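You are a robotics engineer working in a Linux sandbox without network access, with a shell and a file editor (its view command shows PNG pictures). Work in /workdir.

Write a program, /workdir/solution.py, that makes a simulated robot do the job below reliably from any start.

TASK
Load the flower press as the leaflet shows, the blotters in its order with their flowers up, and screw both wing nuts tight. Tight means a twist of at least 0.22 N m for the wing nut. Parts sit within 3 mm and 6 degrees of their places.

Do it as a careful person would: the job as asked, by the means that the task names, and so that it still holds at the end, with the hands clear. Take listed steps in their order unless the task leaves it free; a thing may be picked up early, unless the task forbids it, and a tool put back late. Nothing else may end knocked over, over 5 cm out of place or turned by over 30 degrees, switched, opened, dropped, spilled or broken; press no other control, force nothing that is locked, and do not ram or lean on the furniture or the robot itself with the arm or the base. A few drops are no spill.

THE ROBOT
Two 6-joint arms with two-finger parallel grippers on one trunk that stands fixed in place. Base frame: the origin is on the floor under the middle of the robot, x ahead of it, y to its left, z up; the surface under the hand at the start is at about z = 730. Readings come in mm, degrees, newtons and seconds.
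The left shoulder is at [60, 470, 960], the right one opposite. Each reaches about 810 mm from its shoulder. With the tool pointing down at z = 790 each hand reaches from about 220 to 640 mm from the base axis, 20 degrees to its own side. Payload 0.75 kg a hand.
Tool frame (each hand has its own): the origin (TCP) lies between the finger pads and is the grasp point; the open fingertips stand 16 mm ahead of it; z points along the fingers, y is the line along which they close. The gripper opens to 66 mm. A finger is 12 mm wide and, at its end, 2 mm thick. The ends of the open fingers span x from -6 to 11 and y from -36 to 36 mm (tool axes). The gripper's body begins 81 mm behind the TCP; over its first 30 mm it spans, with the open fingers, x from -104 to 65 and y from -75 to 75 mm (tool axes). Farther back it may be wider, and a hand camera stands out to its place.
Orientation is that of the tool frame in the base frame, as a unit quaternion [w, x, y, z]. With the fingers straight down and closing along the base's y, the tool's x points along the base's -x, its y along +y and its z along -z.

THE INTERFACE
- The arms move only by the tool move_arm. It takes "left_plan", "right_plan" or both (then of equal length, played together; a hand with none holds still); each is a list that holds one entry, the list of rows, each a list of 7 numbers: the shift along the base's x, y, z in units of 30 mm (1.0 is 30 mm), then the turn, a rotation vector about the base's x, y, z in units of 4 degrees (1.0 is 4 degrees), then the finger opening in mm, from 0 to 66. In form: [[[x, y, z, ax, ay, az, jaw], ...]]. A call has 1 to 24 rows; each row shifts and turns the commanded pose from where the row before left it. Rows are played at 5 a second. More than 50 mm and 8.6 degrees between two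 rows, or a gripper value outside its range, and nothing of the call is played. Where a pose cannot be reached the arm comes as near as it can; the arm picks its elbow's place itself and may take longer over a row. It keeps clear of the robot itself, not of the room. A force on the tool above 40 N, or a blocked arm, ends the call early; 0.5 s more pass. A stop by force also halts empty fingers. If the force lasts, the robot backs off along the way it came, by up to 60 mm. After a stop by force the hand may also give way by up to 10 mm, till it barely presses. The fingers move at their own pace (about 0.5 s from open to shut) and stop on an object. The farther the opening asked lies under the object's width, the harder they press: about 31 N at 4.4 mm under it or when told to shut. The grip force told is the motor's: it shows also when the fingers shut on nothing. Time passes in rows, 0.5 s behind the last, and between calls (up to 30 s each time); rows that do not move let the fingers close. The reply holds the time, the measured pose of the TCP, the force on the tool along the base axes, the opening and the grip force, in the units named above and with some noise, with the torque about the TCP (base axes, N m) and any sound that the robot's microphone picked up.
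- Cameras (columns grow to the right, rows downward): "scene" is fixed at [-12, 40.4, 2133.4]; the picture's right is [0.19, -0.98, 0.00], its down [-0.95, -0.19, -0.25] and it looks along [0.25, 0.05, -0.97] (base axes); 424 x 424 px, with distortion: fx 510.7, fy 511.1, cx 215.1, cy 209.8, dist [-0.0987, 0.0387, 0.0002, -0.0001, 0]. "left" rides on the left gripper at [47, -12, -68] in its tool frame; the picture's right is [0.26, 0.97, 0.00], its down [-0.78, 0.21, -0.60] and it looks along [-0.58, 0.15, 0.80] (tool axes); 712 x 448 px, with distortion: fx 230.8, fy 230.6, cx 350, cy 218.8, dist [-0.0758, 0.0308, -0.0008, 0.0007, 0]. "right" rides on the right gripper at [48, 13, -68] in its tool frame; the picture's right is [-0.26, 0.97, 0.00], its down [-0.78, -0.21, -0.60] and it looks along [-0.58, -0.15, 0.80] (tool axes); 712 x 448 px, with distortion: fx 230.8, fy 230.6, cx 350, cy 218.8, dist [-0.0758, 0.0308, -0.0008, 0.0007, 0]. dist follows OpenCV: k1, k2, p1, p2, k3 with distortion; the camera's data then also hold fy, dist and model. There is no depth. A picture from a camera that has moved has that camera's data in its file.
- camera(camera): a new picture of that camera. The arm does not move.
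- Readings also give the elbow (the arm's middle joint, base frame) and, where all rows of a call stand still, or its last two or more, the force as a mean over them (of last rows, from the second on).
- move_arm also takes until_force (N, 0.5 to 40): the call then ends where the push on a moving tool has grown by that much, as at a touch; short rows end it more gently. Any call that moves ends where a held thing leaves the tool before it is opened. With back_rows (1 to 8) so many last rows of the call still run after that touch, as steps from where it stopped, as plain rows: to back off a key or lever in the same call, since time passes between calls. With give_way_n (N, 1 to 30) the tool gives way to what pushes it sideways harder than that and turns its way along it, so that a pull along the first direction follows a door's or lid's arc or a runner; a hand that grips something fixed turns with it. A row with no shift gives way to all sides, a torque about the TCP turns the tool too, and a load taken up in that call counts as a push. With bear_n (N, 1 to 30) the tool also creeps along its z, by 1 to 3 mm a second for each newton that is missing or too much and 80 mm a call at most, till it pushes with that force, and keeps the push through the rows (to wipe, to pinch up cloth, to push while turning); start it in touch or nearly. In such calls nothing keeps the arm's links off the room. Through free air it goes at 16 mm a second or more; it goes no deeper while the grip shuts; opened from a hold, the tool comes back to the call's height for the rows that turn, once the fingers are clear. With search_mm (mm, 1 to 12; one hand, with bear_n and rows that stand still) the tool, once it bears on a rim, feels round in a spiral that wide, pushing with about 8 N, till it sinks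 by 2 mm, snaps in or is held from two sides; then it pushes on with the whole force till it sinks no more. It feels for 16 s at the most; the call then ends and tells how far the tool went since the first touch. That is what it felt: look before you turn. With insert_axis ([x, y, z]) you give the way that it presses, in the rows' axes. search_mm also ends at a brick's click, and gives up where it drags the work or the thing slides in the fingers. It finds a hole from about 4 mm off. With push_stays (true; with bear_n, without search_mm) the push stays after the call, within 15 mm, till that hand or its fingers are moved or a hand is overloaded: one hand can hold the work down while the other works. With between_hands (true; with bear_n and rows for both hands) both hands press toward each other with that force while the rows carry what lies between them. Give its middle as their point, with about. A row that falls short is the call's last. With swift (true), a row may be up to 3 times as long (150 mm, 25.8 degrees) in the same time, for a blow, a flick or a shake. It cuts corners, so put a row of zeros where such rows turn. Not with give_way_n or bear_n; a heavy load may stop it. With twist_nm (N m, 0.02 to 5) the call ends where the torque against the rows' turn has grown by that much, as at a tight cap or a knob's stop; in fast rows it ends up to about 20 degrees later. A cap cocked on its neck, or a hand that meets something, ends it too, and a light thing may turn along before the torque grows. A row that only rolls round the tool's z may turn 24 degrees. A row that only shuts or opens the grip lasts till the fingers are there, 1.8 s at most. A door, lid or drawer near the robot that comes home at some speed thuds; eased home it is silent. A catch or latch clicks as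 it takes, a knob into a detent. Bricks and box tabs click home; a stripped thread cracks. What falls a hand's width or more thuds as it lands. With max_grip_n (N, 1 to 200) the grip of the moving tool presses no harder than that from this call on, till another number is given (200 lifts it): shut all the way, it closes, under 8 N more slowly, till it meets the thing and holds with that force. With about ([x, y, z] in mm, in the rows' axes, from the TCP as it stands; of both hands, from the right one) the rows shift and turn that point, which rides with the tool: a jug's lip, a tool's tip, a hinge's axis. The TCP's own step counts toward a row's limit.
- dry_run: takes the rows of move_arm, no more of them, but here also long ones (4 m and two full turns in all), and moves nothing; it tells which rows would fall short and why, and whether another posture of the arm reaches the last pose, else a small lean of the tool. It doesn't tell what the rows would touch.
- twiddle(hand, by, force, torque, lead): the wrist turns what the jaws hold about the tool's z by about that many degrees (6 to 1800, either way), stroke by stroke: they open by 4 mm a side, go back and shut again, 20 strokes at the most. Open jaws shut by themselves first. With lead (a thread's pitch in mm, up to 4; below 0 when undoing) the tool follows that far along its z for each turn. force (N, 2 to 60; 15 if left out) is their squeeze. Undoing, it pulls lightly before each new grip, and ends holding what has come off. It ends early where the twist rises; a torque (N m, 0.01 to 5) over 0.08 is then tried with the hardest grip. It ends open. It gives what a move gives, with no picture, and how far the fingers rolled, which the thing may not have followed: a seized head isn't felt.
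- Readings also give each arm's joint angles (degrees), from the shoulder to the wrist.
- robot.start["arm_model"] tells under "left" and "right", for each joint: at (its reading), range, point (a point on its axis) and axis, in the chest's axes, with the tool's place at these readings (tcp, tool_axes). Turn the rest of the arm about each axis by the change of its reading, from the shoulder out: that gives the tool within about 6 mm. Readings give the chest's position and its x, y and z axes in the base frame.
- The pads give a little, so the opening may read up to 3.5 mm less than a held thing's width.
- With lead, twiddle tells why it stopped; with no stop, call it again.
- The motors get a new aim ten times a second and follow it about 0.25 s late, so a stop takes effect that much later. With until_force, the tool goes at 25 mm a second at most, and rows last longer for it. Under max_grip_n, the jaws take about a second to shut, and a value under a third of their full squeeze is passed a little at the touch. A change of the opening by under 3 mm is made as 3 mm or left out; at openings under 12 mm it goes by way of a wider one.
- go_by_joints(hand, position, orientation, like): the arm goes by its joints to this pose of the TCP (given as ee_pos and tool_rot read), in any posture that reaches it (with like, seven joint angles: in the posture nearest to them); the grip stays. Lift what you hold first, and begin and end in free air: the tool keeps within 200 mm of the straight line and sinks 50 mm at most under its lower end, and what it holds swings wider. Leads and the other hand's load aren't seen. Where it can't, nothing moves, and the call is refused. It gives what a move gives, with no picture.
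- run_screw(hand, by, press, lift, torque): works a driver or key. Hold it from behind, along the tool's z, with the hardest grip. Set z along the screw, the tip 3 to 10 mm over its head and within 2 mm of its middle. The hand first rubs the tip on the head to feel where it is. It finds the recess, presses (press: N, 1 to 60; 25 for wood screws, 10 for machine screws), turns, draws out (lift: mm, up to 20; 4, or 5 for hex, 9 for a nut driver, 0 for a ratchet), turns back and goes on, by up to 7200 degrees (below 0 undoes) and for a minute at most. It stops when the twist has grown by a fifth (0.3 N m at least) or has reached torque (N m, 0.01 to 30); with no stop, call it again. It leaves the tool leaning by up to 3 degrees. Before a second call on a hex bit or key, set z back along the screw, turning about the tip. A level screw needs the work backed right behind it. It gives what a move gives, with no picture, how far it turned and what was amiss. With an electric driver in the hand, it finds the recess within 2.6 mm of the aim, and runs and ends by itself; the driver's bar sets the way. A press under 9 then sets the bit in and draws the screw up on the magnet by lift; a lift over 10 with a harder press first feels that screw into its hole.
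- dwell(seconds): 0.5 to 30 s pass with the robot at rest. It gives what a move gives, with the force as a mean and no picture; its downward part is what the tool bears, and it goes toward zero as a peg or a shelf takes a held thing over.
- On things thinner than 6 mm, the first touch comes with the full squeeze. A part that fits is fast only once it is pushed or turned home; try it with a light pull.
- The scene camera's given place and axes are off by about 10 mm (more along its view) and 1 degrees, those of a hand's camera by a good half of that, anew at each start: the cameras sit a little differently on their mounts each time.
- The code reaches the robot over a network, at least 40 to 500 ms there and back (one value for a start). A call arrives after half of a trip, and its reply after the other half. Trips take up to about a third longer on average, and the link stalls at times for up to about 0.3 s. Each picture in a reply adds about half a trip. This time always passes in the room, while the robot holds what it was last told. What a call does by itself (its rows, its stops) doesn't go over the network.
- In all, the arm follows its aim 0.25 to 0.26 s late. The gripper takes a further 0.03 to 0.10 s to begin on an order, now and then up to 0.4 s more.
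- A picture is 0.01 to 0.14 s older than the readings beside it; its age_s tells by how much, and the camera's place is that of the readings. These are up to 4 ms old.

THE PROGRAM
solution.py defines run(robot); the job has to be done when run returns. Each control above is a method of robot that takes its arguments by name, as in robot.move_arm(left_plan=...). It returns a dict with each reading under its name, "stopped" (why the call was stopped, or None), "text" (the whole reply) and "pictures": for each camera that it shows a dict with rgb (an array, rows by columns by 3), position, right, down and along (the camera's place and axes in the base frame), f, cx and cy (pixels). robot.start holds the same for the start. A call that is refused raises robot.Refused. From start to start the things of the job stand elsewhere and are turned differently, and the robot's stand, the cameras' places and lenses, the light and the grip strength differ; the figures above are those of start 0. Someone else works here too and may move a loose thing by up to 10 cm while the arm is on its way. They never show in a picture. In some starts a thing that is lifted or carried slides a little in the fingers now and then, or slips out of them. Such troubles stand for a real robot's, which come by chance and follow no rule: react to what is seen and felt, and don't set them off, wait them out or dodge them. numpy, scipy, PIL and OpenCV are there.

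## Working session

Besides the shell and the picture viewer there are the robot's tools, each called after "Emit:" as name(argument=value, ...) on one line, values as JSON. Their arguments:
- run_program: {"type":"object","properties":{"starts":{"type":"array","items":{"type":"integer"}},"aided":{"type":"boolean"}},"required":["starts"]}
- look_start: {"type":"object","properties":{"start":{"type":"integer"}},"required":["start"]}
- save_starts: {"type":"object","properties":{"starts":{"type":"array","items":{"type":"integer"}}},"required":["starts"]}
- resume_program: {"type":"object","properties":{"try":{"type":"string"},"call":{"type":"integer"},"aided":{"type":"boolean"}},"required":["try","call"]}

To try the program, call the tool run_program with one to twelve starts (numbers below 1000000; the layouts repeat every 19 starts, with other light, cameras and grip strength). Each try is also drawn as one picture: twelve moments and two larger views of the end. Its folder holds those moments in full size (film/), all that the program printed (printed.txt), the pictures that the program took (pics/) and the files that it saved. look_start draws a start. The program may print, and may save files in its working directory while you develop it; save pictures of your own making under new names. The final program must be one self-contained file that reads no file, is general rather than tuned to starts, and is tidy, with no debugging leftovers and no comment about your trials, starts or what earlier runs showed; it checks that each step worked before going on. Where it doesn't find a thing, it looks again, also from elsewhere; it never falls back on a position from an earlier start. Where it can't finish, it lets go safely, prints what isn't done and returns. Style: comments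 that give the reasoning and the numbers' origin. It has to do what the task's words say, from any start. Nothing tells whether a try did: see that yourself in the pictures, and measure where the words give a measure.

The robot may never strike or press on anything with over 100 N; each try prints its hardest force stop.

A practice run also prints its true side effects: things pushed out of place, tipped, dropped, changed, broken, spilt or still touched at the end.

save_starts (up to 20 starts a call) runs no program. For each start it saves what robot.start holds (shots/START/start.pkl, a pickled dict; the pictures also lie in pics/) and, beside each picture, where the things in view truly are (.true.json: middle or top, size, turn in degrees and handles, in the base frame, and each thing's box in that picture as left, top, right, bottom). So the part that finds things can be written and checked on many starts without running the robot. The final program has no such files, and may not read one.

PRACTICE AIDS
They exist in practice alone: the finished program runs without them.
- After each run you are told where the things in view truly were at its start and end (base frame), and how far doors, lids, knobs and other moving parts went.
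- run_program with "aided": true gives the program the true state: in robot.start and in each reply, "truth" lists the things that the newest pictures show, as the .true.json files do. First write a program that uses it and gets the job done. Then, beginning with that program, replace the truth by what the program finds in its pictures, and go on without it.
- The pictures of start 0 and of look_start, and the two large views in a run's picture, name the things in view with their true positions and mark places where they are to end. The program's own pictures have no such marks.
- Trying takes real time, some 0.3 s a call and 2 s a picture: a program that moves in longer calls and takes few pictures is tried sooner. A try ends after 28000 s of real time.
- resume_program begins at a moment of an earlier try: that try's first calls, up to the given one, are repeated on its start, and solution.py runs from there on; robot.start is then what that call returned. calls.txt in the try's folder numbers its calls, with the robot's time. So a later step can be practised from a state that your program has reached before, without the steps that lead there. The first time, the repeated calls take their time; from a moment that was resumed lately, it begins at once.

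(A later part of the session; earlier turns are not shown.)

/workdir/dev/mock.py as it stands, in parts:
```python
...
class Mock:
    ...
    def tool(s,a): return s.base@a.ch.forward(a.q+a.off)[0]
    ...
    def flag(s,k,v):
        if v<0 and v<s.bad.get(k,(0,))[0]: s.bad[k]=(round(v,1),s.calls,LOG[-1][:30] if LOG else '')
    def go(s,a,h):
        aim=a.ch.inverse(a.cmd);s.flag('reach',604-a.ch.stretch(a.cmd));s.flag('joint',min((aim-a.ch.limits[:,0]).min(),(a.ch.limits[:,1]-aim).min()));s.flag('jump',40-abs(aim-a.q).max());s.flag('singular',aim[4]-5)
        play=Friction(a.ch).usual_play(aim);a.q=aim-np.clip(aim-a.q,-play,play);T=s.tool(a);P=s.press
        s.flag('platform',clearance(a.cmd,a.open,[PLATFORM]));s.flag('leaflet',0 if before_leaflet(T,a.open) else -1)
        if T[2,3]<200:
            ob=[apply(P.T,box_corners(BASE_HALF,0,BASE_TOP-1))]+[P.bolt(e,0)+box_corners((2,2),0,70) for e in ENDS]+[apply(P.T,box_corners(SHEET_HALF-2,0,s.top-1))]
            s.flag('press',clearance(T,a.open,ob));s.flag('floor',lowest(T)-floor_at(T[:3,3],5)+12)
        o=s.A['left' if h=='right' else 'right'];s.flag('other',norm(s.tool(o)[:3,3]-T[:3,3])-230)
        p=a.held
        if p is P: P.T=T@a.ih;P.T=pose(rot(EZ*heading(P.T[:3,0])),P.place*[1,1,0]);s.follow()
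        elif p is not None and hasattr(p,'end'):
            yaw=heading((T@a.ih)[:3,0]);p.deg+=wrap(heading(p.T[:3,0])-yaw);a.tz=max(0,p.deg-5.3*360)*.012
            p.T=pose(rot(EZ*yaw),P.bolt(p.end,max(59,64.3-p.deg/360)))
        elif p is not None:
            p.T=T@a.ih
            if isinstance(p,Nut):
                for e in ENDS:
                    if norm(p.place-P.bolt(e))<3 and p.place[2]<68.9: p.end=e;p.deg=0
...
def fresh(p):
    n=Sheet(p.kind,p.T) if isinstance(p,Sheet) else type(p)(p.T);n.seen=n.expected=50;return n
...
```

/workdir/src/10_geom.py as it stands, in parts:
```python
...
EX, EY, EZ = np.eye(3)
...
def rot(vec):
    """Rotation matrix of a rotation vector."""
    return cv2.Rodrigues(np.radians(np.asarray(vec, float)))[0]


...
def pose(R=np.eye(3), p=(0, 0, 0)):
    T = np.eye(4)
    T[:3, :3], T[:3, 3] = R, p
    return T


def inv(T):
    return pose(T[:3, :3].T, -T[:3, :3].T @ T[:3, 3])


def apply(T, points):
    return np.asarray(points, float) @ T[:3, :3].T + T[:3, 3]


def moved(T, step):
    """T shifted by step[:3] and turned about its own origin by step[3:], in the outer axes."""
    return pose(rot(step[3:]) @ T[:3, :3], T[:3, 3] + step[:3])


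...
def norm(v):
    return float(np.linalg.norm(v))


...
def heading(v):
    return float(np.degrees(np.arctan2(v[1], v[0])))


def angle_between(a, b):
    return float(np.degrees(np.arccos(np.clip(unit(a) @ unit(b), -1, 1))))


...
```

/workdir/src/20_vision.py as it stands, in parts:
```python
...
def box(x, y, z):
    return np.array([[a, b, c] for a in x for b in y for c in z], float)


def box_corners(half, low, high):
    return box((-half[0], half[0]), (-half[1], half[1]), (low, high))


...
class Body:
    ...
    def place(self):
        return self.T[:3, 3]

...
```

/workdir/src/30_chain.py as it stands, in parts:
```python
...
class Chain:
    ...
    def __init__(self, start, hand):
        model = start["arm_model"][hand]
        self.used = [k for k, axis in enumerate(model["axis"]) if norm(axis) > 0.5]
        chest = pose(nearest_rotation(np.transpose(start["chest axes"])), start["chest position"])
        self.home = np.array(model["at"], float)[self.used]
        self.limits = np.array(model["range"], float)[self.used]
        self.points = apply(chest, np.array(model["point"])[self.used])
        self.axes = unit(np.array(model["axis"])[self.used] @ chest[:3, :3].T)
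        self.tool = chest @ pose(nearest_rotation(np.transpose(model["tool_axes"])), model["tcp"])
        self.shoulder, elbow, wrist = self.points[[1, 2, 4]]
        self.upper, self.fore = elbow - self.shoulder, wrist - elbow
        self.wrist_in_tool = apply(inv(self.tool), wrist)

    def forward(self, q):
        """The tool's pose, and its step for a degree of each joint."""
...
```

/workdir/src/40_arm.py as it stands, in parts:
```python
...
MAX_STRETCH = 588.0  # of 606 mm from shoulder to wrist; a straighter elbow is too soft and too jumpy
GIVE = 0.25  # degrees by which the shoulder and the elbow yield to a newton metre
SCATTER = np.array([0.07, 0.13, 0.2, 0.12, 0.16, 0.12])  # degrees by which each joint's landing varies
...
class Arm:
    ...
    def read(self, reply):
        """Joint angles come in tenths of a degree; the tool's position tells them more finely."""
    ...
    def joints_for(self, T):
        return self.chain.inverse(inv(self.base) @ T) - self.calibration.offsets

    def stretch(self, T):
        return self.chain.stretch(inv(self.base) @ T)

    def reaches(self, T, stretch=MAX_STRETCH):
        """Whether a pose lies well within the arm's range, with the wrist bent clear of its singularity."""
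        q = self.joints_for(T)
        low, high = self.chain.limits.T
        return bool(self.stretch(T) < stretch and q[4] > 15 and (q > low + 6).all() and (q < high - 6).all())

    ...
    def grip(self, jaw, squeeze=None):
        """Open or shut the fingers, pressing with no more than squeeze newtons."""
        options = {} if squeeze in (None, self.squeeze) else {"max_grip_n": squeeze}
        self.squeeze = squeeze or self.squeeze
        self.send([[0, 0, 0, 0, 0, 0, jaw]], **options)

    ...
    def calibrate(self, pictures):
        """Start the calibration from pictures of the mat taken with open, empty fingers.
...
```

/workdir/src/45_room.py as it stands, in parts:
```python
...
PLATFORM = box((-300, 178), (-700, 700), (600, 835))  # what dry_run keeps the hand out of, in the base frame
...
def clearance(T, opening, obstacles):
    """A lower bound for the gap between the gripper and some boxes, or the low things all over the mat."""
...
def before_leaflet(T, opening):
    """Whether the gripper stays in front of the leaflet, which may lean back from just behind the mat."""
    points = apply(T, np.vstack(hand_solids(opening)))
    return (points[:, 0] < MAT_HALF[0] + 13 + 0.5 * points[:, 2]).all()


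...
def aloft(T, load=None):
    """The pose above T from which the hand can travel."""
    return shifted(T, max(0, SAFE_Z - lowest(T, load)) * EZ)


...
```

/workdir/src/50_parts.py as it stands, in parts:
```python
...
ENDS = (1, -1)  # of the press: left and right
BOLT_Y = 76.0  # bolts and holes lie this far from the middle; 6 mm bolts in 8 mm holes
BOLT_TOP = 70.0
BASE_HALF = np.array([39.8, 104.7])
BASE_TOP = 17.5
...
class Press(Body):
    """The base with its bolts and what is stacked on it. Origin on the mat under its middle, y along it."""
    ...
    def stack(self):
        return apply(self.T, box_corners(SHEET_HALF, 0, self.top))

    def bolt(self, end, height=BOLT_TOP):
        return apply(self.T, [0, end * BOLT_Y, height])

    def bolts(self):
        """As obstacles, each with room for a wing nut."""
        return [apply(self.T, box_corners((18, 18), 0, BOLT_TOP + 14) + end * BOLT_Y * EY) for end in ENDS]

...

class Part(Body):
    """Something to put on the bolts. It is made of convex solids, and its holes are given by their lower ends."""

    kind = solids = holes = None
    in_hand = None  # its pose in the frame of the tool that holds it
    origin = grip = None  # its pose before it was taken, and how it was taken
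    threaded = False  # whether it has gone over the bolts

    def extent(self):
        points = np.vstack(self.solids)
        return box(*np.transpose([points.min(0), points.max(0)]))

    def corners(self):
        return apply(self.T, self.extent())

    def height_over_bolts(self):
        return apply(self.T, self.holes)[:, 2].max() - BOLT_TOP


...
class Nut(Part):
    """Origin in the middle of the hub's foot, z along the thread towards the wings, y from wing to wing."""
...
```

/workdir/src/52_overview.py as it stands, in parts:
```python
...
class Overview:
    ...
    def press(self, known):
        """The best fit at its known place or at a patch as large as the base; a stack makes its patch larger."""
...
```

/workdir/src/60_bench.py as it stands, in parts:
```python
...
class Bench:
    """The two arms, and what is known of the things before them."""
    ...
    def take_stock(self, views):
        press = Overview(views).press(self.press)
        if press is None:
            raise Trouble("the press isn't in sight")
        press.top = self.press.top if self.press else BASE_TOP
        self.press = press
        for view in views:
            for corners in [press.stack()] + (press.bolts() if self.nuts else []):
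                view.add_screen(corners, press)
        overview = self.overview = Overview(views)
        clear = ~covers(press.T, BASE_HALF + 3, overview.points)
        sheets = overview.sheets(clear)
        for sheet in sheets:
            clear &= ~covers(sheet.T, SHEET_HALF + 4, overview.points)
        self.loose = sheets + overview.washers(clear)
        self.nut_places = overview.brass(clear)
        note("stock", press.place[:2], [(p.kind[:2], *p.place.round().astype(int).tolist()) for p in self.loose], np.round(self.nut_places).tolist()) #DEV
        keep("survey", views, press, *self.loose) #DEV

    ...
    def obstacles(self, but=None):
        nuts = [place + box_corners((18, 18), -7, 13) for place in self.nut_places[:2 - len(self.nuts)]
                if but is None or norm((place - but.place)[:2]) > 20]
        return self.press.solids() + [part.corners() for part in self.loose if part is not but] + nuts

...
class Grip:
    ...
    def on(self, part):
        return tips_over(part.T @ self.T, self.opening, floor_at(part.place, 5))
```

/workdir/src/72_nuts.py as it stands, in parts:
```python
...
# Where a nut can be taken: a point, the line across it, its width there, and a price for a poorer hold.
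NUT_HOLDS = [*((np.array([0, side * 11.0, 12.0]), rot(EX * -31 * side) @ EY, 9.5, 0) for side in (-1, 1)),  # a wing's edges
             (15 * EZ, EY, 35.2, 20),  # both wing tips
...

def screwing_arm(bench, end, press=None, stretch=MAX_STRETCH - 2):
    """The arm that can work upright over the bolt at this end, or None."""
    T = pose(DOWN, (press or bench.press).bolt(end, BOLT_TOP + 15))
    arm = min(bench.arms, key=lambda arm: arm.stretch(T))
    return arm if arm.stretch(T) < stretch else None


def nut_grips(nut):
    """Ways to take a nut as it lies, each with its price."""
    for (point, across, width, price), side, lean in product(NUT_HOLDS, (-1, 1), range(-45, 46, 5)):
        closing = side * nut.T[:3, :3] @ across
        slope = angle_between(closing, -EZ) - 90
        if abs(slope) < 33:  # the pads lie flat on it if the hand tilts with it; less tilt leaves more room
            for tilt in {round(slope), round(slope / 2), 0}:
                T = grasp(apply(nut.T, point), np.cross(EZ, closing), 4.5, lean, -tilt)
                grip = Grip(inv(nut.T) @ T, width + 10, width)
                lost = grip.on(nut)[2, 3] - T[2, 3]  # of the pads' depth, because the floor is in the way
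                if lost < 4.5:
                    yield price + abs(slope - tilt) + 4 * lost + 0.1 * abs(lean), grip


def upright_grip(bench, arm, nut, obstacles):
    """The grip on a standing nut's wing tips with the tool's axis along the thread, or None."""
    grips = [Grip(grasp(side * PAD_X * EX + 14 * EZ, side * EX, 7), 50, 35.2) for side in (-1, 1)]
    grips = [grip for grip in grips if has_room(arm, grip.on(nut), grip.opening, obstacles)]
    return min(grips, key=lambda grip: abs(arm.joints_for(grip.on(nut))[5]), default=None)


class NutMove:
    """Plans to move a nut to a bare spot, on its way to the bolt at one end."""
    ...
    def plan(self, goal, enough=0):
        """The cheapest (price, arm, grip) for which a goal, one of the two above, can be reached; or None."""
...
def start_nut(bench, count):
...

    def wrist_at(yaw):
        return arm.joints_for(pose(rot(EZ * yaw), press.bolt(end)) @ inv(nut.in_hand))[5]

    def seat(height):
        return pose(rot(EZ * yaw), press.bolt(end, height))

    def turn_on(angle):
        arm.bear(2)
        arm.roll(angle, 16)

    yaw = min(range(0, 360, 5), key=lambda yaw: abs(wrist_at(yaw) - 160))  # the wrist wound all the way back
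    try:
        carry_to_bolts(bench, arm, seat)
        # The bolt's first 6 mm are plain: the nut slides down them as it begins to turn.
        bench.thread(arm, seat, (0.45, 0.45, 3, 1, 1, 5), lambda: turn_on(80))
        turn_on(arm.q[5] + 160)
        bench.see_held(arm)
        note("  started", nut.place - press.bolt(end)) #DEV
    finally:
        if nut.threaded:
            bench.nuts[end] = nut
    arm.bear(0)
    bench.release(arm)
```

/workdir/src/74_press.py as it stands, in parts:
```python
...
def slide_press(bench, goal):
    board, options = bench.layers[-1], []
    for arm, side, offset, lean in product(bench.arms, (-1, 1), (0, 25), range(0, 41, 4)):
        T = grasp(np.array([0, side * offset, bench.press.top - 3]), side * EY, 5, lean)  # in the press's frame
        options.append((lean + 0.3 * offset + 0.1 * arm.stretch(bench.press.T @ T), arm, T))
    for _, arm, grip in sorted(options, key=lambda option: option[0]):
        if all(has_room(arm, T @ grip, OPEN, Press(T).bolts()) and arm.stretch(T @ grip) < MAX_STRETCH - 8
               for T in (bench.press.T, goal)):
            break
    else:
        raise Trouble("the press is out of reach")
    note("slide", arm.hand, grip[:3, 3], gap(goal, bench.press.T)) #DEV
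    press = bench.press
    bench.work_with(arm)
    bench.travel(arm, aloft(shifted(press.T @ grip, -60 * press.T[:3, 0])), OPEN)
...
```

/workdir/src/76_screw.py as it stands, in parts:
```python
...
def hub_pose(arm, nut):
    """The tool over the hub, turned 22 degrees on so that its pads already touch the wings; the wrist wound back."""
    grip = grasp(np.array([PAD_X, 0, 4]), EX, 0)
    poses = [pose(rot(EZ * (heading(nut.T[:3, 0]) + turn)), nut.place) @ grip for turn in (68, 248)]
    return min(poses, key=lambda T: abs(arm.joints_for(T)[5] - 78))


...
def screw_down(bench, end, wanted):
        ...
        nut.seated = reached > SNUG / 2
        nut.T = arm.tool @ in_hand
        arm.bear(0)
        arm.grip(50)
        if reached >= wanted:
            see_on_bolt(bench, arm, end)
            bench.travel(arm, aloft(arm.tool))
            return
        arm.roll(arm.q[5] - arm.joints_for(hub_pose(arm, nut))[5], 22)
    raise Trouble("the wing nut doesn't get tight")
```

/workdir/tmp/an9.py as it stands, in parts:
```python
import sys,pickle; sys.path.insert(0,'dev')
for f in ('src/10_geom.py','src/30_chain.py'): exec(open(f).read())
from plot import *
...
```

```bash
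cd /workdir && rm src/75_nuts.py && sed -i "s/s.bad\[k\]=(round(v,1)/s.bad[k]=(round(float(v),1)/" dev/mock.py && (timeout 560 python3 dev/mock.py 0 1 2 3 4 5 6 7 8 9 > tmp/m1.txt 2>&1 & timeout 560 python3 dev/mock.py 10 11 12 13 14 15 16 17 18 > tmp/m2.txt 2>&1; wait); cat tmp/m1.txt tmp/m2.txt | cut -c1-520
```

```text
Stopped because the wing nut isn't on its bolt. Not done: running the left nut down; running the right nut down; tightening the right nut; tightening the left nut; sliding the press back.
0 L0 left 2 [-1590, 21] sim 1008s calls 432 pics 206 cpu 36s {'floor': (-0.5, 280, '  held [-0.  0.  0. -0. -0.  0'), 'press': (-11.6, 380, '    step -79 0.30 0')} ['move nut standing right 38 9.5 lean 40', 'move nut standing left 22 9.5 lean 37', 'move nut standing left 15 9.5 lean 34', "TROUBLE the wing nut isn't on its bolt", "TROUBLE the wing nut isn't on its bolt", "TROUBLE the wing nut isn't on its bolt", "TROUBLE the wing nut isn't on its bolt"]
Stopped because the wing nut isn't on its bolt. Not done: running the left nut down; running the right nut down; tightening the right nut; tightening the left nut; sliding the press back.
1 L1 left 2 [20, -1788] sim 952s calls 403 pics 198 cpu 30s {'jump': (-306.4, 267, '  down [ 0.   0.  -5.7]'), 'press': (-14.7, 346, '  stroke 164 True 0.2233097682')} ['move nut standing left 30 9.5 lean 45', 'move nut standing left 37 9.5 lean 33', "TROUBLE the wing nut isn't on its bolt", "TROUBLE the wing nut isn't on its bolt", "TROUBLE the wing nut isn't on its bolt", "TROUBLE the wing nut isn't on its bolt"]
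Stopped because the wing nut is out of reach. Not done: setting on wing nut 2; running the left nut down; running the right nut down; tightening the right nut; tightening the left nut; sliding the press back.
2 L2 left 2 [-1791] sim 750s calls 301 pics 179 cpu 103s {'joint': (-0.5, 246, '  down [ 0.   0.  -5.7]'), 'jump': (-306.4, 246, '  down [ 0.   0.  -5.7]')} ['move nut lying left 61 9.5 lean 40', 'move nut standing left 27 9.5 lean 37', 'TROUBLE the wing nut is out of reach', 'TROUBLE the wing nut is out of reach', 'TROUBLE the wing nut is out of reach', 'TROUBLE the wing nut is out of reach']
Stopped because the wing nut isn't on its bolt. Not done: running the left nut down; running the right nut down; tightening the right nut; tightening the left nut; sliding the press back.
3 L3 left 2 [-152, -1791] sim 945s calls 397 pics 205 cpu 56s {'joint': (-0.4, 273, '  down [ 0.   0.  -5.7]'), 'jump': (-306.4, 273, '  down [ 0.   0.  -5.7]'), 'press': (-5.3, 347, '  stroke 180 False 0.05 0')} ['move nut lying left 17 9.5 lean 10', 'move nut standing left 35 9.5 lean 45', 'move nut standing right 33 9.5 lean 45', "TROUBLE the wing nut isn't on its bolt", "TROUBLE the wing nut isn't on its bolt", "TROUBLE the wing nut isn't on its bolt", "TROUBLE the wing nut isn't on its bolt"]
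Stopped because the wing nut isn't on its bolt. Not done: running the left nut down; running the right nut down; tightening the right nut; tightening the left nut; sliding the press back.
4 L4 left 2 [-1789, -153] sim 945s calls 396 pics 205 cpu 73s {'jump': (-306.4, 220, '  down [ 0.   0.  -5.7]'), 'press': (-5.6, 346, '  stroke 180 False 0.05 0')} ['move nut standing right 36 9.5 lean 41', 'move nut lying left 20 9.5 lean 0', 'move nut standing left 35 9.5 lean 45', "TROUBLE the wing nut isn't on its bolt", "TROUBLE the wing nut isn't on its bolt", "TROUBLE the wing nut isn't on its bolt", "TROUBLE the wing nut isn't on its bolt"]
Stopped because the wing nut is out of reach. Not done: setting on wing nut 1; setting on wing nut 2; running the left nut down; running the right nut down; tightening the right nut; tightening the left nut; sliding the press back.
5 L5 left 2 [] sim 601s calls 231 pics 151 cpu 35s {} ['TROUBLE the wing nut is out of reach', 'TROUBLE the wing nut is out of reach', 'TROUBLE the wing nut is out of reach', 'TROUBLE the wing nut is out of reach']
Stopped because the wing nut isn't on its bolt. Not done: running the left nut down; running the right nut down; tightening the right nut; tightening the left nut; sliding the press back.
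6 L6 left 2 [-150, -1790] sim 946s calls 392 pics 197 cpu 49s {'floor': (-2.1, 189, '  part [-187.75  298.92   -1.5'), 'jump': (-306.4, 268, '  down [ 0.   0.  -5.7]'), 'press': (-5.4, 342, '  stroke 180 False 0.05 0')} ['move nut standing left 24 9.5 lean 34', 'move nut standing left 38 9.5 lean 24', "TROUBLE the wing nut isn't on its bolt", "TROUBLE the wing nut isn't on its bolt", "TROUBLE the wing nut isn't on its bolt", "TROUBLE the wing nut isn't on its bolt"]
Stopped because the wing nut isn't on its bolt. Not done: running the left nut down; running the right nut down; tightening the right nut; tightening the left nut; sliding the press back.
7 L7 left 2 [-1786, -151] sim 925s calls 397 pics 197 cpu 49s {'floor': (-1.5, 213, '  held [ 0.  0.  0. -0. -0.  0'), 'joint': (-0.4, 232, '  down [ 0.   0.  -5.7]'), 'jump': (-306.4, 232, '  down [ 0.   0.  -5.7]'), 'press': (-5.5, 347, '  stroke 180 False 0.05 0')} ['move nut standing left 19 9.5 lean 39', 'move nut standing left 75 35.2 lean 21', "TROUBLE the wing nut isn't on its bolt", "TROUBLE the wing nut isn't on its bolt", "TROUBLE the wing nut isn't on its bolt", "TROUBLE the wing nut isn't on its bolt"]
Stopped because the wing nut is out of reach. Not done: setting on wing nut 2; running the left nut down; running the right nut down; tightening the right nut; tightening the left nut; sliding the press back.
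8 L8 left 2 [-1590] sim 711s calls 279 pics 171 cpu 39s {} ['move nut standing left 23 9.5 lean 47', 'TROUBLE the wing nut is out of reach', 'TROUBLE the wing nut is out of reach', 'TROUBLE the wing nut is out of reach', 'TROUBLE the wing nut is out of reach']
Stopped because the wing nut isn't on its bolt. Not done: running the left nut down; running the right nut down; tightening the right nut; tightening the left nut; sliding the press back.
9 L9 left 2 [-1788, -152] sim 1037s calls 426 pics 213 cpu 85s {'jump': (-306.4, 238, '  down [ 0.   0.  -5.7]'), 'press': (-5.6, 376, '  stroke 180 False 0.05 0')} ['move nut lying right 14 9.5 lean 14', 'move nut standing right 27 9.5 lean 37', 'move nut lying left 11 9.5 lean 14', 'move nut standing left 27 9.5 lean 37', "TROUBLE the wing nut isn't on its bolt", "TROUBLE the wing nut isn't on its bolt", "TROUBLE the wing nut isn't on its bolt", "TROUBLE the wing nut isn't on its bolt"]
Traceback (most recent call last):
  File "/workdir/dev/mock.py", line 129, in <module>
    M=Mock(n%19,n);LOG.clear();t0=time.time()
  File "/workdir/dev/mock.py", line 35, in __init__
    assert len(s.parts)==12,len(s.parts)
           ^^^^^^^^^^^^^^^^
AssertionError: 11
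```

```bash
cd /workdir && python3 - <<'EOF'
p='src/30_chain.py';s=open(p).read()
s=s.replace('''        self.wrist_in_tool = apply(inv(self.tool), wrist)
''','''        self.wrist_in_tool = apply(inv(self.tool), wrist)
        self.spin = -np.sign(self.axes[5] @ self.tool[:3, 2])  # the two arms count their last joint oppositely
''');open(p,'w').write(s)
p='src/40_arm.py';s=open(p).read()
s=s.replace('''    def stretch(self, T):
        return self.chain.stretch(inv(self.base) @ T)
''','''    def wound(self, T=None):
        """How far the last joint is wound back from its middle, now or in a pose; screwing in unwinds it."""
        return self.chain.spin * (self.q if T is None else self.joints_for(T))[5]

    def stretch(self, T):
        return self.chain.stretch(inv(self.base) @ T)
''');open(p,'w').write(s)
p='src/72_nuts.py';s=open(p).read()
s=s.replace('''    def wrist_at(yaw):
        return arm.joints_for(pose(rot(EZ * yaw), press.bolt(end)) @ inv(nut.in_hand))[5]
''','''    def wound(yaw):
        return arm.wound(pose(rot(EZ * yaw), press.bolt(end)) @ inv(nut.in_hand))
''').replace("abs(wrist_at(yaw) - 160))  # the wrist wound all the way back","abs(wound(yaw) - 160))").replace("turn_on(arm.q[5] + 160)","turn_on(arm.wound() + 160)")
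s=s.replace("abs(arm.joints_for(grip.on(nut))[5])","abs(arm.wound(grip.on(nut)))")
open(p,'w').write(s)
p='src/76_screw.py';s=open(p).read()
s=s.replace("abs(arm.joints_for(T)[5] - 78)","abs(arm.wound(T) - 78)").replace("arm.q[5] - arm.joints_for(hub_pose(arm, nut))[5]","arm.wound() - arm.wound(hub_pose(arm, nut))").replace("arm.q[5]","arm.wound()")
open(p,'w').write(s)
p='dev/mock.py';s=open(p).read()
s=s.replace("a.q=aim-np.clip(aim-a.q,-play,play);T=s.tool(a);P=s.press","q=aim-np.clip(aim-a.q,-play,play);a.q=np.r_[a.q[:5],q[5]] if hasattr(a.held,'end') else q;T=s.tool(a);P=s.press")
s=s.replace("        assert len(s.parts)==12","        if L==10: s.parts.append(Nut(pose(rot(EZ*40),[200-m[0],159-m[1],-9])))\n        assert len(s.parts)==12")
open(p,'w').write(s)
EOF
cat > tmp/n1.py <<'EOF'
import sys;sys.argv=['x'];__name__='t'
exec(open('/workdir/dev/mock.py').read())
import collections
def setup(n):
    global M
    M=Mock(n%19,n);b=Bench(M)
    for a in b.arms: a.calibrate([])
    M.parts=[p for p in M.parts if isinstance(p,Nut)];M.top=56;b.take_stock([]);b.press.top=56
    return b
def why(arm,T,opening,obstacles):
    if arm.stretch(T)>MAX_STRETCH-3: return 'stretch'
    if clearance(T,opening,[box((900,901),(0,1),(0,1))])<=3: return 'low'
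    for k,o in enumerate(obstacles):
        if clearance(T,opening,[o])<=3: return 'obs%d'%k
    if not before_leaflet(T,opening): return 'leaflet'
    if not arm.reaches(T): return 'joint'
    if not arm.reaches(aloft(T),MAX_STRETCH+10): return 'aloft'
    if clearance(arm.chain.forward(arm.joints_for(T))[0],opening,[PLATFORM])<=3: return 'platform'
    return 'ok'
EOF
cat > tmp/n2.py <<'EOF'
exec(open('/workdir/tmp/n1.py').read())
for n,k in ((2,1),(5,0),(5,1),(8,1)):
    b=setup(n);nut=fresh(M.parts[k]);mv=NutMove(b,nut,-1);print(n,nut.place,heading(nut.T[:3,2]),nut.T[2,:3])
    for a in b.arms:
        C=collections.Counter(why(a,g.on(nut),g.opening,mv.obstacles) for p,g in nut_grips(nut));print('  ',a.hand,dict(C))
EOF
python3 tmp/n2.py
```

```text
2 [ 150.33 -100.69    6.97] 105.0 [1. 0. 0.]
   left {'stretch': 114}
   right {'stretch': 108, 'joint': 2, 'ok': 1, 'leaflet': 1, 'low': 2}
5 [141.77 -52.98   7.  ] -167.0 [0.96 0.28 0.  ]
   left {'stretch': 250, 'low': 2, 'obs0': 2, 'obs1': 2}
   right {'low': 6, 'obs3': 9, 'stretch': 226, 'joint': 1, 'obs1': 12, 'obs0': 2}
5 [ 156.59 -129.82    7.34] -53.020289546294876 [ 1.    0.03 -0.04]
   left {'stretch': 266}
   right {'stretch': 262, 'low': 3, 'leaflet': 1}
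8 [110.78 -28.44   7.  ] -108.0 [0.96 0.28 0.  ]
   left {'stretch': 252, 'joint': 1, 'obs1': 1, 'low': 2}
   right {'stretch': 207, 'low': 9, 'obs0': 24, 'obs1': 16}
```

```bash
cd /workdir && python3 - <<'EOF'
p='src/50_parts.py';s=open(p).read()
old=s[s.index("    def bolts(self):"):s.index("class Part(Body)")]
new='''    def bolts(self, nuts=()):
        """As obstacles, with wing nuts at some of the ends."""
        boxes = {True: box_corners((18, 18), 0, BOLT_TOP + 15), False: box_corners((5, 5), 0, BOLT_TOP)}
        return [apply(self.T, boxes[end in nuts] + end * BOLT_Y * EY) for end in ENDS]

    def solids(self, nuts=()):
        return [apply(self.T, box_corners(BASE_HALF, 0, BASE_TOP)), self.stack(), *self.bolts(nuts)]


'''
s=s.replace(old,new);open(p,'w').write(s)
p='src/60_bench.py';s=open(p).read()
s=s.replace("(press.bolts() if self.nuts else [])","(press.bolts(self.nuts) if self.nuts else [])").replace("return self.press.solids() +","return self.press.solids(self.nuts) +")
open(p,'w').write(s)
p='src/74_press.py';s=open(p).read()
s=s.replace("Press(T).bolts()","Press(T).bolts(bench.nuts)");open(p,'w').write(s)
p='src/72_nuts.py';s=open(p).read()
old=s[s.index("NUT_HOLDS = "):s.index("def screwing_arm")]
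new='''NUT_HOLDS = [(np.array([0, 11, 12]), rot(EX * -31) @ EY, 9.5, 0),  # one wing by its edges
             (np.array([0, -11, 12]), rot(EX * 31) @ EY, 9.5, 0),
             (np.array([0, 0, 15]), EY, 35.2, 20),  # both wing tips
             (np.array([5, 0, 4.4]), EZ, 8.7, 10),  # the hub by its ends, clear of the wings
             (np.array([-5, 0, 4.4]), EZ, 8.7, 10),
             (np.array([0, 0, 5]), EX, 14.0, 10)]  # the hub by its sides


'''
s=s.replace(old,new)
s=s.replace("for tilt in {round(slope), round(slope / 2), 0}:","for tilt in slope + np.array([0, -7, 7, -14, 14]):")
s=s.replace("yield price + abs(slope - tilt) +","yield price + 1.5 * abs(slope - tilt) +")
s=s.replace("the pads lie flat on it if the hand tilts with it; less tilt leaves more room","the pads lie flat on it if the hand tilts with it, but room or reach may forbid that")
open(p,'w').write(s)
EOF
cat > tmp/n3.py <<'EOF'
import sys;A=sys.argv[1:]
exec(open('/workdir/tmp/n1.py').read())
for n in map(int,A):
    b=setup(n)
    if n%19 in (11,15): M.press.T=b.press.T=moved(b.press.T,np.array([-28,28,0,0,0,-28.]));b.take_stock([])
    for k in (0,1):
        nut=fresh(M.parts[k]);end=min(ENDS,key=lambda e:norm(nut.place-b.press.bolt(e)));out=[]
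        for nuts in ({},{1:0,-1:0}):
            b.nuts={};mv=NutMove(b,nut,end);mv.obstacles[2:4]=b.press.bolts(nuts);t0=time.time()
            p=mv.plan(NutMove.standing);s='S%.0f/%.0f'%(p[0],p[2].width) if p else 'S-'
            if not p or p[0]>45:
                G=sorted(((pr,a.hand,g.width,angle_between(g.on(nut)[:3,2],-EZ)) for pr,g in nut_grips(nut) for a in b.arms if why(a,g.on(nut),g.opening,mv.obstacles)=='ok'))
                s+=' %d grips'%len(G)+(' best %.0f %s w%.0f lean%.0f'%G[0] if G else '')
            out.append(s+' %.0fs'%(time.time()-t0))
        print(n,nut.place[:2].round(),'%.0f roll %.0f'%(heading(nut.T[:3,2]),np.degrees(nut.T[2,1])),out,flush=True)
EOF
(timeout 560 python3 tmp/n3.py 0 1 2 3 4 5 6 7 8 9 > tmp/m1.txt 2>&1 & timeout 560 python3 tmp/n3.py 10 11 12 13 14 15 16 17 18 > tmp/m2.txt 2>&1; wait); cat tmp/m1.txt tmp/m2.txt | cut -c1-200
```

```text
0 [-51.  -6.] -134 roll 0 ['S38/10 12s', 'S38/10 7s']
0 [ 11. 134.] 101 roll -16 ['S22/10 2s', 'S22/10 2s']
1 [-154.   22.] 70 roll 1 ['S30/10 5s', 'S30/10 5s']
1 [90.  0.] 76 roll 16 ['S34/10 2s', 'S34/10 1s']
2 [129.  -7.] -33 roll -16 ['S- 2 grips best 14 right w9 lean40 2s', 'S- 1 grips best 40 left w10 lean40 2s']
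2 [ 150. -101.] 105 roll 0 ['S- 43 grips best 7 right w10 lean40 3s', 'S- 34 grips best 7 right w10 lean40 3s']
3 [127. 130.] -67 roll 0 ['S- 164 grips best 1 left w10 lean10 7s', 'S- 145 grips best 1 left w10 lean10 7s']
3 [  41. -126.] -122 roll 0 ['S33/10 3s', 'S33/10 3s']
4 [   6. -140.] -143 roll -16 ['S37/10 5s', 'S37/10 5s']
4 [104. 135.] 20 roll 0 ['S72/10 252 grips best 0 left w10 lean0 9s', 'S72/10 198 grips best 0 left w10 lean0 8s']
5 [142. -53.] -167 roll 16 ['S61/10 4 grips best 23 right w10 lean29 2s', 'S- 0 grips 1s']
5 [ 157. -130.] -53 roll 2 ['S- 41 grips best 12 right w9 lean20 3s', 'S- 40 grips best 12 right w9 lean20 3s']
6 [-188.  299.] 13 roll 19 ['S24/10 4s', 'S24/10 5s']
6 [-78. -28.] 47 roll -16 ['S37/10 4s', 'S37/10 4s']
7 [-182.  -21.] 31 roll 27 ['S18/10 2s', 'S18/10 2s']
7 [-53. 162.] -24 roll 16 ['S35/10 4s', 'S57/10 300 grips best -0 left w10 lean14 10s']
8 [-149.   23.] 52 roll 16 ['S23/10 3s', 'S23/10 2s']
8 [111. -28.] -108 roll 16 ['S63/10 1 grips best 28 right w10 lean37 2s', 'S- 0 grips 2s']
9 [  35. -167.] 57 roll -16 ['S- 289 grips best 0 right w10 lean14 10s', 'S- 249 grips best 0 right w10 lean14 10s']
9 [ 41. 172.] -82 roll 16 ['S46/10 329 grips best 0 left w10 lean14 11s', 'S- 263 grips best 0 left w10 lean14 10s']
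10 [-172.   58.] 58 roll 1 ['S29/10 4s', 'S29/10 4s']
10 [-180.  129.] 0 roll 0 ['S14/10 1s', 'S14/10 1s']
11 [138. -22.] -69 roll 0 ['S- 2 grips best 7 left w10 lean45 1s', 'S- 2 grips best 7 left w10 lean45 1s']
11 [110. 117.] -133 roll 0 ['S- 112 grips best 0 left w10 lean0 6s', 'S- 59 grips best 0 left w10 lean0 4s']
12 [ -72. -130.] -20 roll 0 ['S31/10 5s', 'S31/10 5s']
12 [159. -18.] 1 roll 16 ['S- 0 grips 1s', 'S- 0 grips 1s']
13 [115.  75.] -2 roll -16 ['S- 45 grips best 12 left w9 lean25 3s', 'S- 20 grips best 12 left w9 lean25 2s']
13 [-184.   83.] 0 roll -1 ['S21/10 6s', 'S21/10 6s']
14 [119. 127.] 42 roll 16 ['S72/10 190 grips best 0 left w10 lean14 8s', 'S72/10 155 grips best 0 left w10 lean14 6s']
14 [-188.  181.] 7 roll 9 ['S19/10 3s', 'S19/10 3s']
15 [-66.  74.] 42 roll -16 ['S37/10 2s', 'S- 12 grips best 12 left w9 lean20 3s']
15 [111. 156.] -15 roll 16 ['S- 153 grips best 1 left w10 lean17 7s', 'S- 135 grips best 1 left w10 lean17 6s']
16 [-87. -12.] 136 roll 16 ['S- 392 grips best 0 left w10 lean14 20s', 'S- 358 grips best 0 left w10 lean14 19s']
16 [-38.  52.] -151 roll -16 ['S27/10 7s', 'S27/10 6s']
17 [  57. -142.] 85 roll -16 ['S- 34 grips best 22 right w9 lean17 3s', 'S- 32 grips best 22 right w9 lean17 3s']
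17 [-74.  34.] -54 roll -16 ['S41/10 4s', 'S70/10 283 grips best -0 left w10 lean14 11s']
18 [-184.   66.] -26 roll -22 ['S15/10 2s', 'S16/10 2s']
18 [124. 116.] 40 roll -16 ['S58/10 198 grips best 1 left w10 lean17 9s', 'S58/10 169 grips best 1 left w10 lean17 7s']
```

```bash
cd /workdir && cat > tmp/n4.py <<'EOF'
import sys;A=sys.argv[1:]
exec(open('/workdir/tmp/n1.py').read())
for n,k in ((2,0),(5,0),(8,1),(11,0),(12,1),(21,0),(24,0),(27,1),(30,0),(31,1))[int(A[0])::2]:
    b=setup(n)
    if n%19 in (11,15): M.press.T=b.press.T=moved(b.press.T,np.array([-28,28,0,0,0,-28.]));b.take_stock([])
    nut=fresh(M.parts[k]);G=list(nut_grips(nut));print(n,nut.place[:2].round(),'%.0f roll %.0f'%(heading(nut.T[:3,2]),np.degrees(nut.T[2,1])))
    for top in (56,17.5):
      b.press.top=top;ob=b.obstacles(but=nut)
      for MAX_STRETCH in (588,601):
        R=[(pr,a,g,why(a,g.on(nut),g.opening,ob)) for pr,g in G for a in b.arms];C=collections.Counter(r[3] for r in R);C.pop('stretch')
        ok=sorted((round(pr),a.hand[0],g.width,round(angle_between(g.on(nut)[:3,2],-EZ)),round(a.stretch(g.on(nut))),round(clearance(g.on(nut),20,ob))) for pr,a,g,w in R if w=='ok')
        print('   ',top,MAX_STRETCH,dict(C),ok[:2],flush=True)
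      MAX_STRETCH=588
EOF
(python3 tmp/n4.py 0 > tmp/m1.txt 2>&1 & python3 tmp/n4.py 1 > tmp/m2.txt 2>&1; wait); cat tmp/m1.txt tmp/m2.txt | cut -c1-200 | tr -d "'"
```

```text
2 [129.  -7.] -33 roll -16
    56 588 {joint: 3, ok: 2, obs1: 21, low: 23, obs0: 5, obs4: 3} [(14, r, 8.7, 40, 570, 4), (40, l, 9.5, 40, 566, 4)]
    56 601 {joint: 11, ok: 2, obs1: 36, low: 27, obs0: 8, obs4: 6} [(14, r, 8.7, 40, 570, 4), (40, l, 9.5, 40, 566, 4)]
    17.5 588 {joint: 13, ok: 8, low: 23, obs0: 5, obs2: 3, obs4: 3, obs3: 2} [(14, r, 8.7, 40, 570, 5), (14, r, 8.7, 45, 562, 6)]
    17.5 601 {joint: 33, ok: 8, low: 27, obs3: 3, obs0: 8, obs2: 5, obs4: 6} [(14, r, 8.7, 40, 570, 5), (14, r, 8.7, 45, 562, 6)]
8 [111. -28.] -108 roll 16
    56 588 {low: 29, obs1: 52, obs0: 31, aloft: 1, joint: 2, ok: 1} [(28, r, 9.5, 37, 572, 6)]
    56 601 {low: 29, obs1: 61, obs0: 43, aloft: 1, joint: 9, ok: 1} [(28, r, 9.5, 37, 572, 6)]
    17.5 588 {low: 29, aloft: 4, ok: 17, obs0: 31, joint: 13, obs3: 22} [(14, r, 9.5, 32, 571, 4), (16, r, 9.5, 40, 535, 6)]
    17.5 601 {low: 29, aloft: 4, ok: 17, obs0: 43, joint: 26, obs3: 25} [(14, r, 9.5, 32, 571, 4), (16, r, 9.5, 40, 535, 6)]
12 [159. -18.] 1 roll 16
    56 588 {joint: 7, low: 12} []
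    56 601 {joint: 15, leaflet: 3, low: 17, obs1: 3, obs0: 2} []
    17.5 588 {joint: 7, low: 12} []
    17.5 601 {joint: 15, leaflet: 3, low: 17, obs2: 3, obs0: 2} []
24 [142. -53.] -167 roll 16
    56 588 {low: 18, obs0: 11, obs1: 28, joint: 9, obs3: 4, ok: 4} [(23, r, 9.5, 29, 572, 8), (38, r, 9.5, 30, 563, 15)]
    56 601 {low: 28, obs0: 14, obs1: 46, joint: 26, obs3: 4, ok: 4, obs4: 1} [(23, r, 9.5, 29, 572, 8), (38, r, 9.5, 30, 563, 15)]
    17.5 588 {low: 18, obs0: 11, obs3: 24, joint: 17, ok: 4} [(23, r, 9.5, 29, 572, 8), (38, r, 9.5, 30, 563, 17)]
    17.5 601 {low: 28, obs0: 14, joint: 48, obs3: 28, ok: 4, obs4: 1} [(23, r, 9.5, 29, 572, 8), (38, r, 9.5, 30, 563, 17)]
30 [138. -22.] -69 roll -16
    56 588 {joint: 3, obs1: 1, obs0: 5, low: 15, ok: 1} [(25, l, 9.5, 45, 566, 7)]
    56 601 {joint: 7, obs1: 4, obs0: 11, low: 16, ok: 1} [(25, l, 9.5, 45, 566, 7)]
    17.5 588 {joint: 4, obs0: 5, low: 15, ok: 1} [(25, l, 9.5, 45, 566, 8)]
    17.5 601 {joint: 8, obs0: 11, low: 16, ok: 1, obs2: 3} [(25, l, 9.5, 45, 566, 8)]
5 [142. -53.] -167 roll 16
    56 588 {low: 18, obs0: 11, obs1: 28, joint: 9, obs3: 4, ok: 4} [(23, r, 9.5, 29, 572, 8), (38, r, 9.5, 30, 563, 15)]
    56 601 {low: 28, obs0: 14, obs1: 46, joint: 26, obs3: 4, ok: 4, obs4: 1} [(23, r, 9.5, 29, 572, 8), (38, r, 9.5, 30, 563, 15)]
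    17.5 588 {low: 18, obs0: 11, obs3: 24, joint: 16, ok: 5} [(23, r, 9.5, 29, 572, 8), (23, r, 9.5, 29, 574, 8)]
    17.5 601 {low: 28, obs0: 14, joint: 47, obs3: 28, ok: 5, obs4: 1} [(23, r, 9.5, 29, 572, 8), (23, r, 9.5, 29, 574, 8)]
11 [138. -22.] -69 roll 0
    56 588 {joint: 5, obs1: 1, ok: 2, obs0: 3, low: 12} [(7, l, 9.5, 45, 567, 4), (22, l, 9.5, 45, 568, 8)]
    56 601 {joint: 10, obs1: 4, ok: 2, obs0: 9, low: 14} [(7, l, 9.5, 45, 567, 4), (22, l, 9.5, 45, 568, 8)]
    17.5 588 {joint: 6, ok: 2, obs0: 3, low: 12} [(7, l, 9.5, 45, 567, 4), (22, l, 9.5, 45, 568, 8)]
    17.5 601 {joint: 11, ok: 2, obs0: 9, low: 14, obs2: 3} [(7, l, 9.5, 45, 567, 4), (22, l, 9.5, 45, 568, 8)]
21 [129.  -7.] -33 roll 0
    56 588 {joint: 7, obs1: 43, ok: 5, obs0: 9, low: 31, obs4: 2} [(6, l, 9.5, 35, 573, 4), (6, l, 9.5, 35, 577, 10)]
    56 601 {joint: 22, obs1: 56, ok: 5, obs0: 11, low: 34, obs4: 5} [(6, l, 9.5, 35, 573, 4), (6, l, 9.5, 35, 577, 10)]
    17.5 588 {joint: 18, ok: 29, obs0: 9, low: 31, obs2: 6, obs3: 2, obs4: 2} [(6, l, 9.5, 35, 573, 9), (6, l, 9.5, 35, 577, 19)]
    17.5 601 {joint: 44, ok: 29, obs0: 11, low: 34, obs2: 8, obs3: 2, obs4: 5} [(6, l, 9.5, 35, 573, 9), (6, l, 9.5, 35, 577, 19)]
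27 [111. -28.] -108 roll -16
    56 588 {low: 37, obs0: 58, joint: 8, ok: 7, obs1: 44, obs3: 6} [(15, r, 9.5, 36, 565, 6), (15, r, 9.5, 36, 566, 5)]
    56 601 {low: 39, obs0: 74, joint: 20, ok: 7, obs1: 57, obs3: 10} [(15, r, 9.5, 36, 565, 6), (15, r, 9.5, 36, 566, 5)]
    17.5 588 {low: 37, obs0: 58, joint: 11, ok: 27, obs3: 27} [(3, l, 9.5, 33, 577, 5), (3, l, 9.5, 37, 566, 4)]
    17.5 601 {low: 39, obs0: 74, joint: 31, ok: 27, obs3: 36} [(3, l, 9.5, 33, 577, 5), (3, l, 9.5, 37, 566, 4)]
31 [159. -18.] 1 roll -16
    56 588 {joint: 2, low: 8} []
    56 601 {joint: 9, low: 15, obs1: 1, leaflet: 2} []
    17.5 588 {joint: 2, low: 8} []
    17.5 601 {joint: 9, low: 15, obs2: 1, leaflet: 2} []
```

```bash
cd /workdir && python3 - <<'EOF'
p='src/40_arm.py';s=open(p).read()
s=s.replace('''        return bool(self.stretch(T) < stretch and q[4] > 15 and (q > low + 6).all() and (q < high - 6).all())''','''        return bool(self.stretch(T) < stretch and q[4] > 15 and (q > low + SPARE).all() and (q < high - SPARE).all())''')
s=s.replace('''GIVE = 0.25''','''SPARE = np.array([6, 1.5, 6, 6, 6, 6])  # degrees kept from the joints' ends; the shoulder's limits a far, low reach
GIVE = 0.25''')
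open(p,'w').write(s)
EOF
sed -i 's/for MAX_STRETCH in (588,601)/for MAX_STRETCH in (588,)/; s/for n,k in (.*)\[int/for n,k in [(L+19*i,k) for L,k in ((2,0),(5,0),(8,1),(11,0),(12,1)) for i in range(4)][int/' tmp/n4.py; (python3 tmp/n4.py 0 > tmp/m1.txt 2>&1 & python3 tmp/n4.py 1 > tmp/m2.txt 2>&1; wait); cat tmp/m1.txt tmp/m2.txt | sed 's/{.*ok.: \([0-9]*\).*}/ok \1/' | cut -c1-120 | tr -d "'" | paste - - - | tr -s ' \t' ' ' | sort -n
```

```text
2 [129. -7.] -33 roll -16 56 588 ok 5 [(14, r, 8.7, 35, 583, 6), (14, r, 8.7, 40, 570, 4)] 17.5 588 ok 20 [(14, r, 8.7, 35, 583, 10), (14, r, 8.7, 40, 570, 5)]
5 [142. -53.] -167 roll 16 56 588 ok 10 [(12, r, 9.5, 25, 585, 12), (13, r, 9.5, 28, 579, 7)] 17.5 588 ok 16 [(12, r, 9.5, 25, 585, 12), (13, r, 9.5, 28, 579, 9)]
8 [111. -28.] -108 roll 16 56 588 ok 2 [(28, r, 9.5, 37, 572, 6), (40, l, 9.5, 40, 578, 3)] 17.5 588 ok 22 [(14, r, 9.5, 32, 571, 4), (16, r, 9.5, 40, 535, 6)]
11 [138. -22.] -69 roll 0 56 588 ok 7 [(7, l, 9.5, 40, 579, 12), (7, l, 9.5, 45, 567, 4)] 17.5 588 ok 8 [(7, l, 9.5, 40, 579, 12), (7, l, 9.5, 45, 567, 4)]
12 [159. -18.] 1 roll 16 56 588 ok 6 [(4, l, 9.5, 42, 581, 14), (14, l, 9.5, 40, 584, 13)] 17.5 588 ok 6 [(4, l, 9.5, 42, 581, 14), (14, l, 9.5, 40, 584, 18)]
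21 [129. -7.] -33 roll 0 56 588 ok 12 [(6, l, 9.5, 35, 573, 4), (6, l, 9.5, 35, 577, 10)] 17.5 588 ok 45 [(6, l, 9.5, 35, 573, 9), (6, l, 9.5, 35, 577, 19)]
24 [142. -53.] -167 roll 16 56 588 ok 10 [(12, r, 9.5, 25, 585, 12), (13, r, 9.5, 28, 579, 7)] 17.5 588 ok 17 [(12, r, 9.5, 25, 585, 12), (13, r, 9.5, 28, 579, 9)]
27 [111. -28.] -108 roll -16 56 588 ok 15 [(3, r, 9.5, 33, 584, 11), (3, r, 9.5, 33, 585, 8)] 17.5 588 ok 38 [(3, l, 9.5, 33, 577, 5), (3, l, 9.5, 37, 566, 4)]
30 [138. -22.] -69 roll -16 56 588 ok 4 [(4, l, 9.5, 42, 580, 6), (14, l, 9.5, 40, 579, 10)] 17.5 588 ok 5 [(4, l, 9.5, 42, 580, 7), (14, l, 9.5, 40, 579, 10)]
31 [159. -18.] 1 roll -16 56 588 ok 1 [(40, l, 9.5, 45, 575, 8)] 17.5 588 ok 1 [(40, l, 9.5, 45, 575, 9)]
40 [129. -7.] -33 roll 16 56 588 ok 10 [(4, l, 9.5, 47, 573, 6), (14, l, 9.5, 36, 583, 11)] 17.5 588 ok 22 [(4, l, 9.5, 47, 573, 6), (14, l, 9.5, 36, 583, 14)]
43 [142. -53.] -167 roll 16 56 588 ok 10 [(12, r, 9.5, 25, 585, 12), (13, r, 9.5, 28, 579, 7)] 17.5 588 ok 18 [(12, r, 9.5, 25, 585, 12), (13, r, 9.5, 28, 579, 9)]
46 [111. -28.] -108 roll 16 56 588 ok 2 [(28, r, 9.5, 37, 572, 6), (40, l, 9.5, 40, 578, 3)] 17.5 588 ok 22 [(14, r, 9.5, 32, 571, 4), (16, r, 9.5, 40, 535, 6)]
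49 [138. -22.] -69 roll 16 56 588 ok 2 [(40, l, 9.5, 40, 579, 12), (40, l, 9.5, 45, 566, 5)] 17.5 588 ok 2 [(40, l, 9.5, 40, 579, 12), (40, l, 9.5, 45, 566, 5)]
50 [159. -18.] 1 roll 16 56 588 ok 4 [(4, l, 9.5, 42, 581, 14), (15, l, 9.5, 45, 572, 9)] 17.5 588 ok 4 [(4, l, 9.5, 42, 581, 14), (15, l, 9.5, 45, 572, 9)]
59 [129. -7.] -33 roll -16 56 588 ok 5 [(14, r, 8.7, 35, 583, 6), (14, r, 8.7, 40, 570, 4)] 17.5 588 ok 18 [(14, r, 8.7, 35, 583, 10), (14, r, 8.7, 40, 570, 5)]
62 [142. -53.] -167 roll 0 56 588 ok 19 [(4, r, 9.5, 25, 579, 15), (5, r, 9.5, 30, 563, 15)] 17.5 588 ok 32 [(4, r, 9.5, 25, 579, 19), (5, r, 9.5, 30, 563, 17)]
65 [111. -28.] -108 roll 0 56 588 ok 7 [(7, l, 9.5, 40, 581, 4), (35, r, 9.5, 33, 582, 9)] 17.5 588 ok 30 [(7, l, 9.5, 40, 581, 8), (7, l, 9.5, 45, 572, 7)]
68 [138. -22.] -69 roll 16 56 588 ok 2 [(40, l, 9.5, 40, 579, 12), (40, l, 9.5, 45, 566, 5)] 17.5 588 ok 2 [(40, l, 9.5, 40, 579, 12), (40, l, 9.5, 45, 566, 5)]
69 [159. -18.] 1 roll -16 56 588 ok 1 [(40, l, 9.5, 45, 575, 8)] 17.5 588 ok 1 [(40, l, 9.5, 45, 575, 9)]
```

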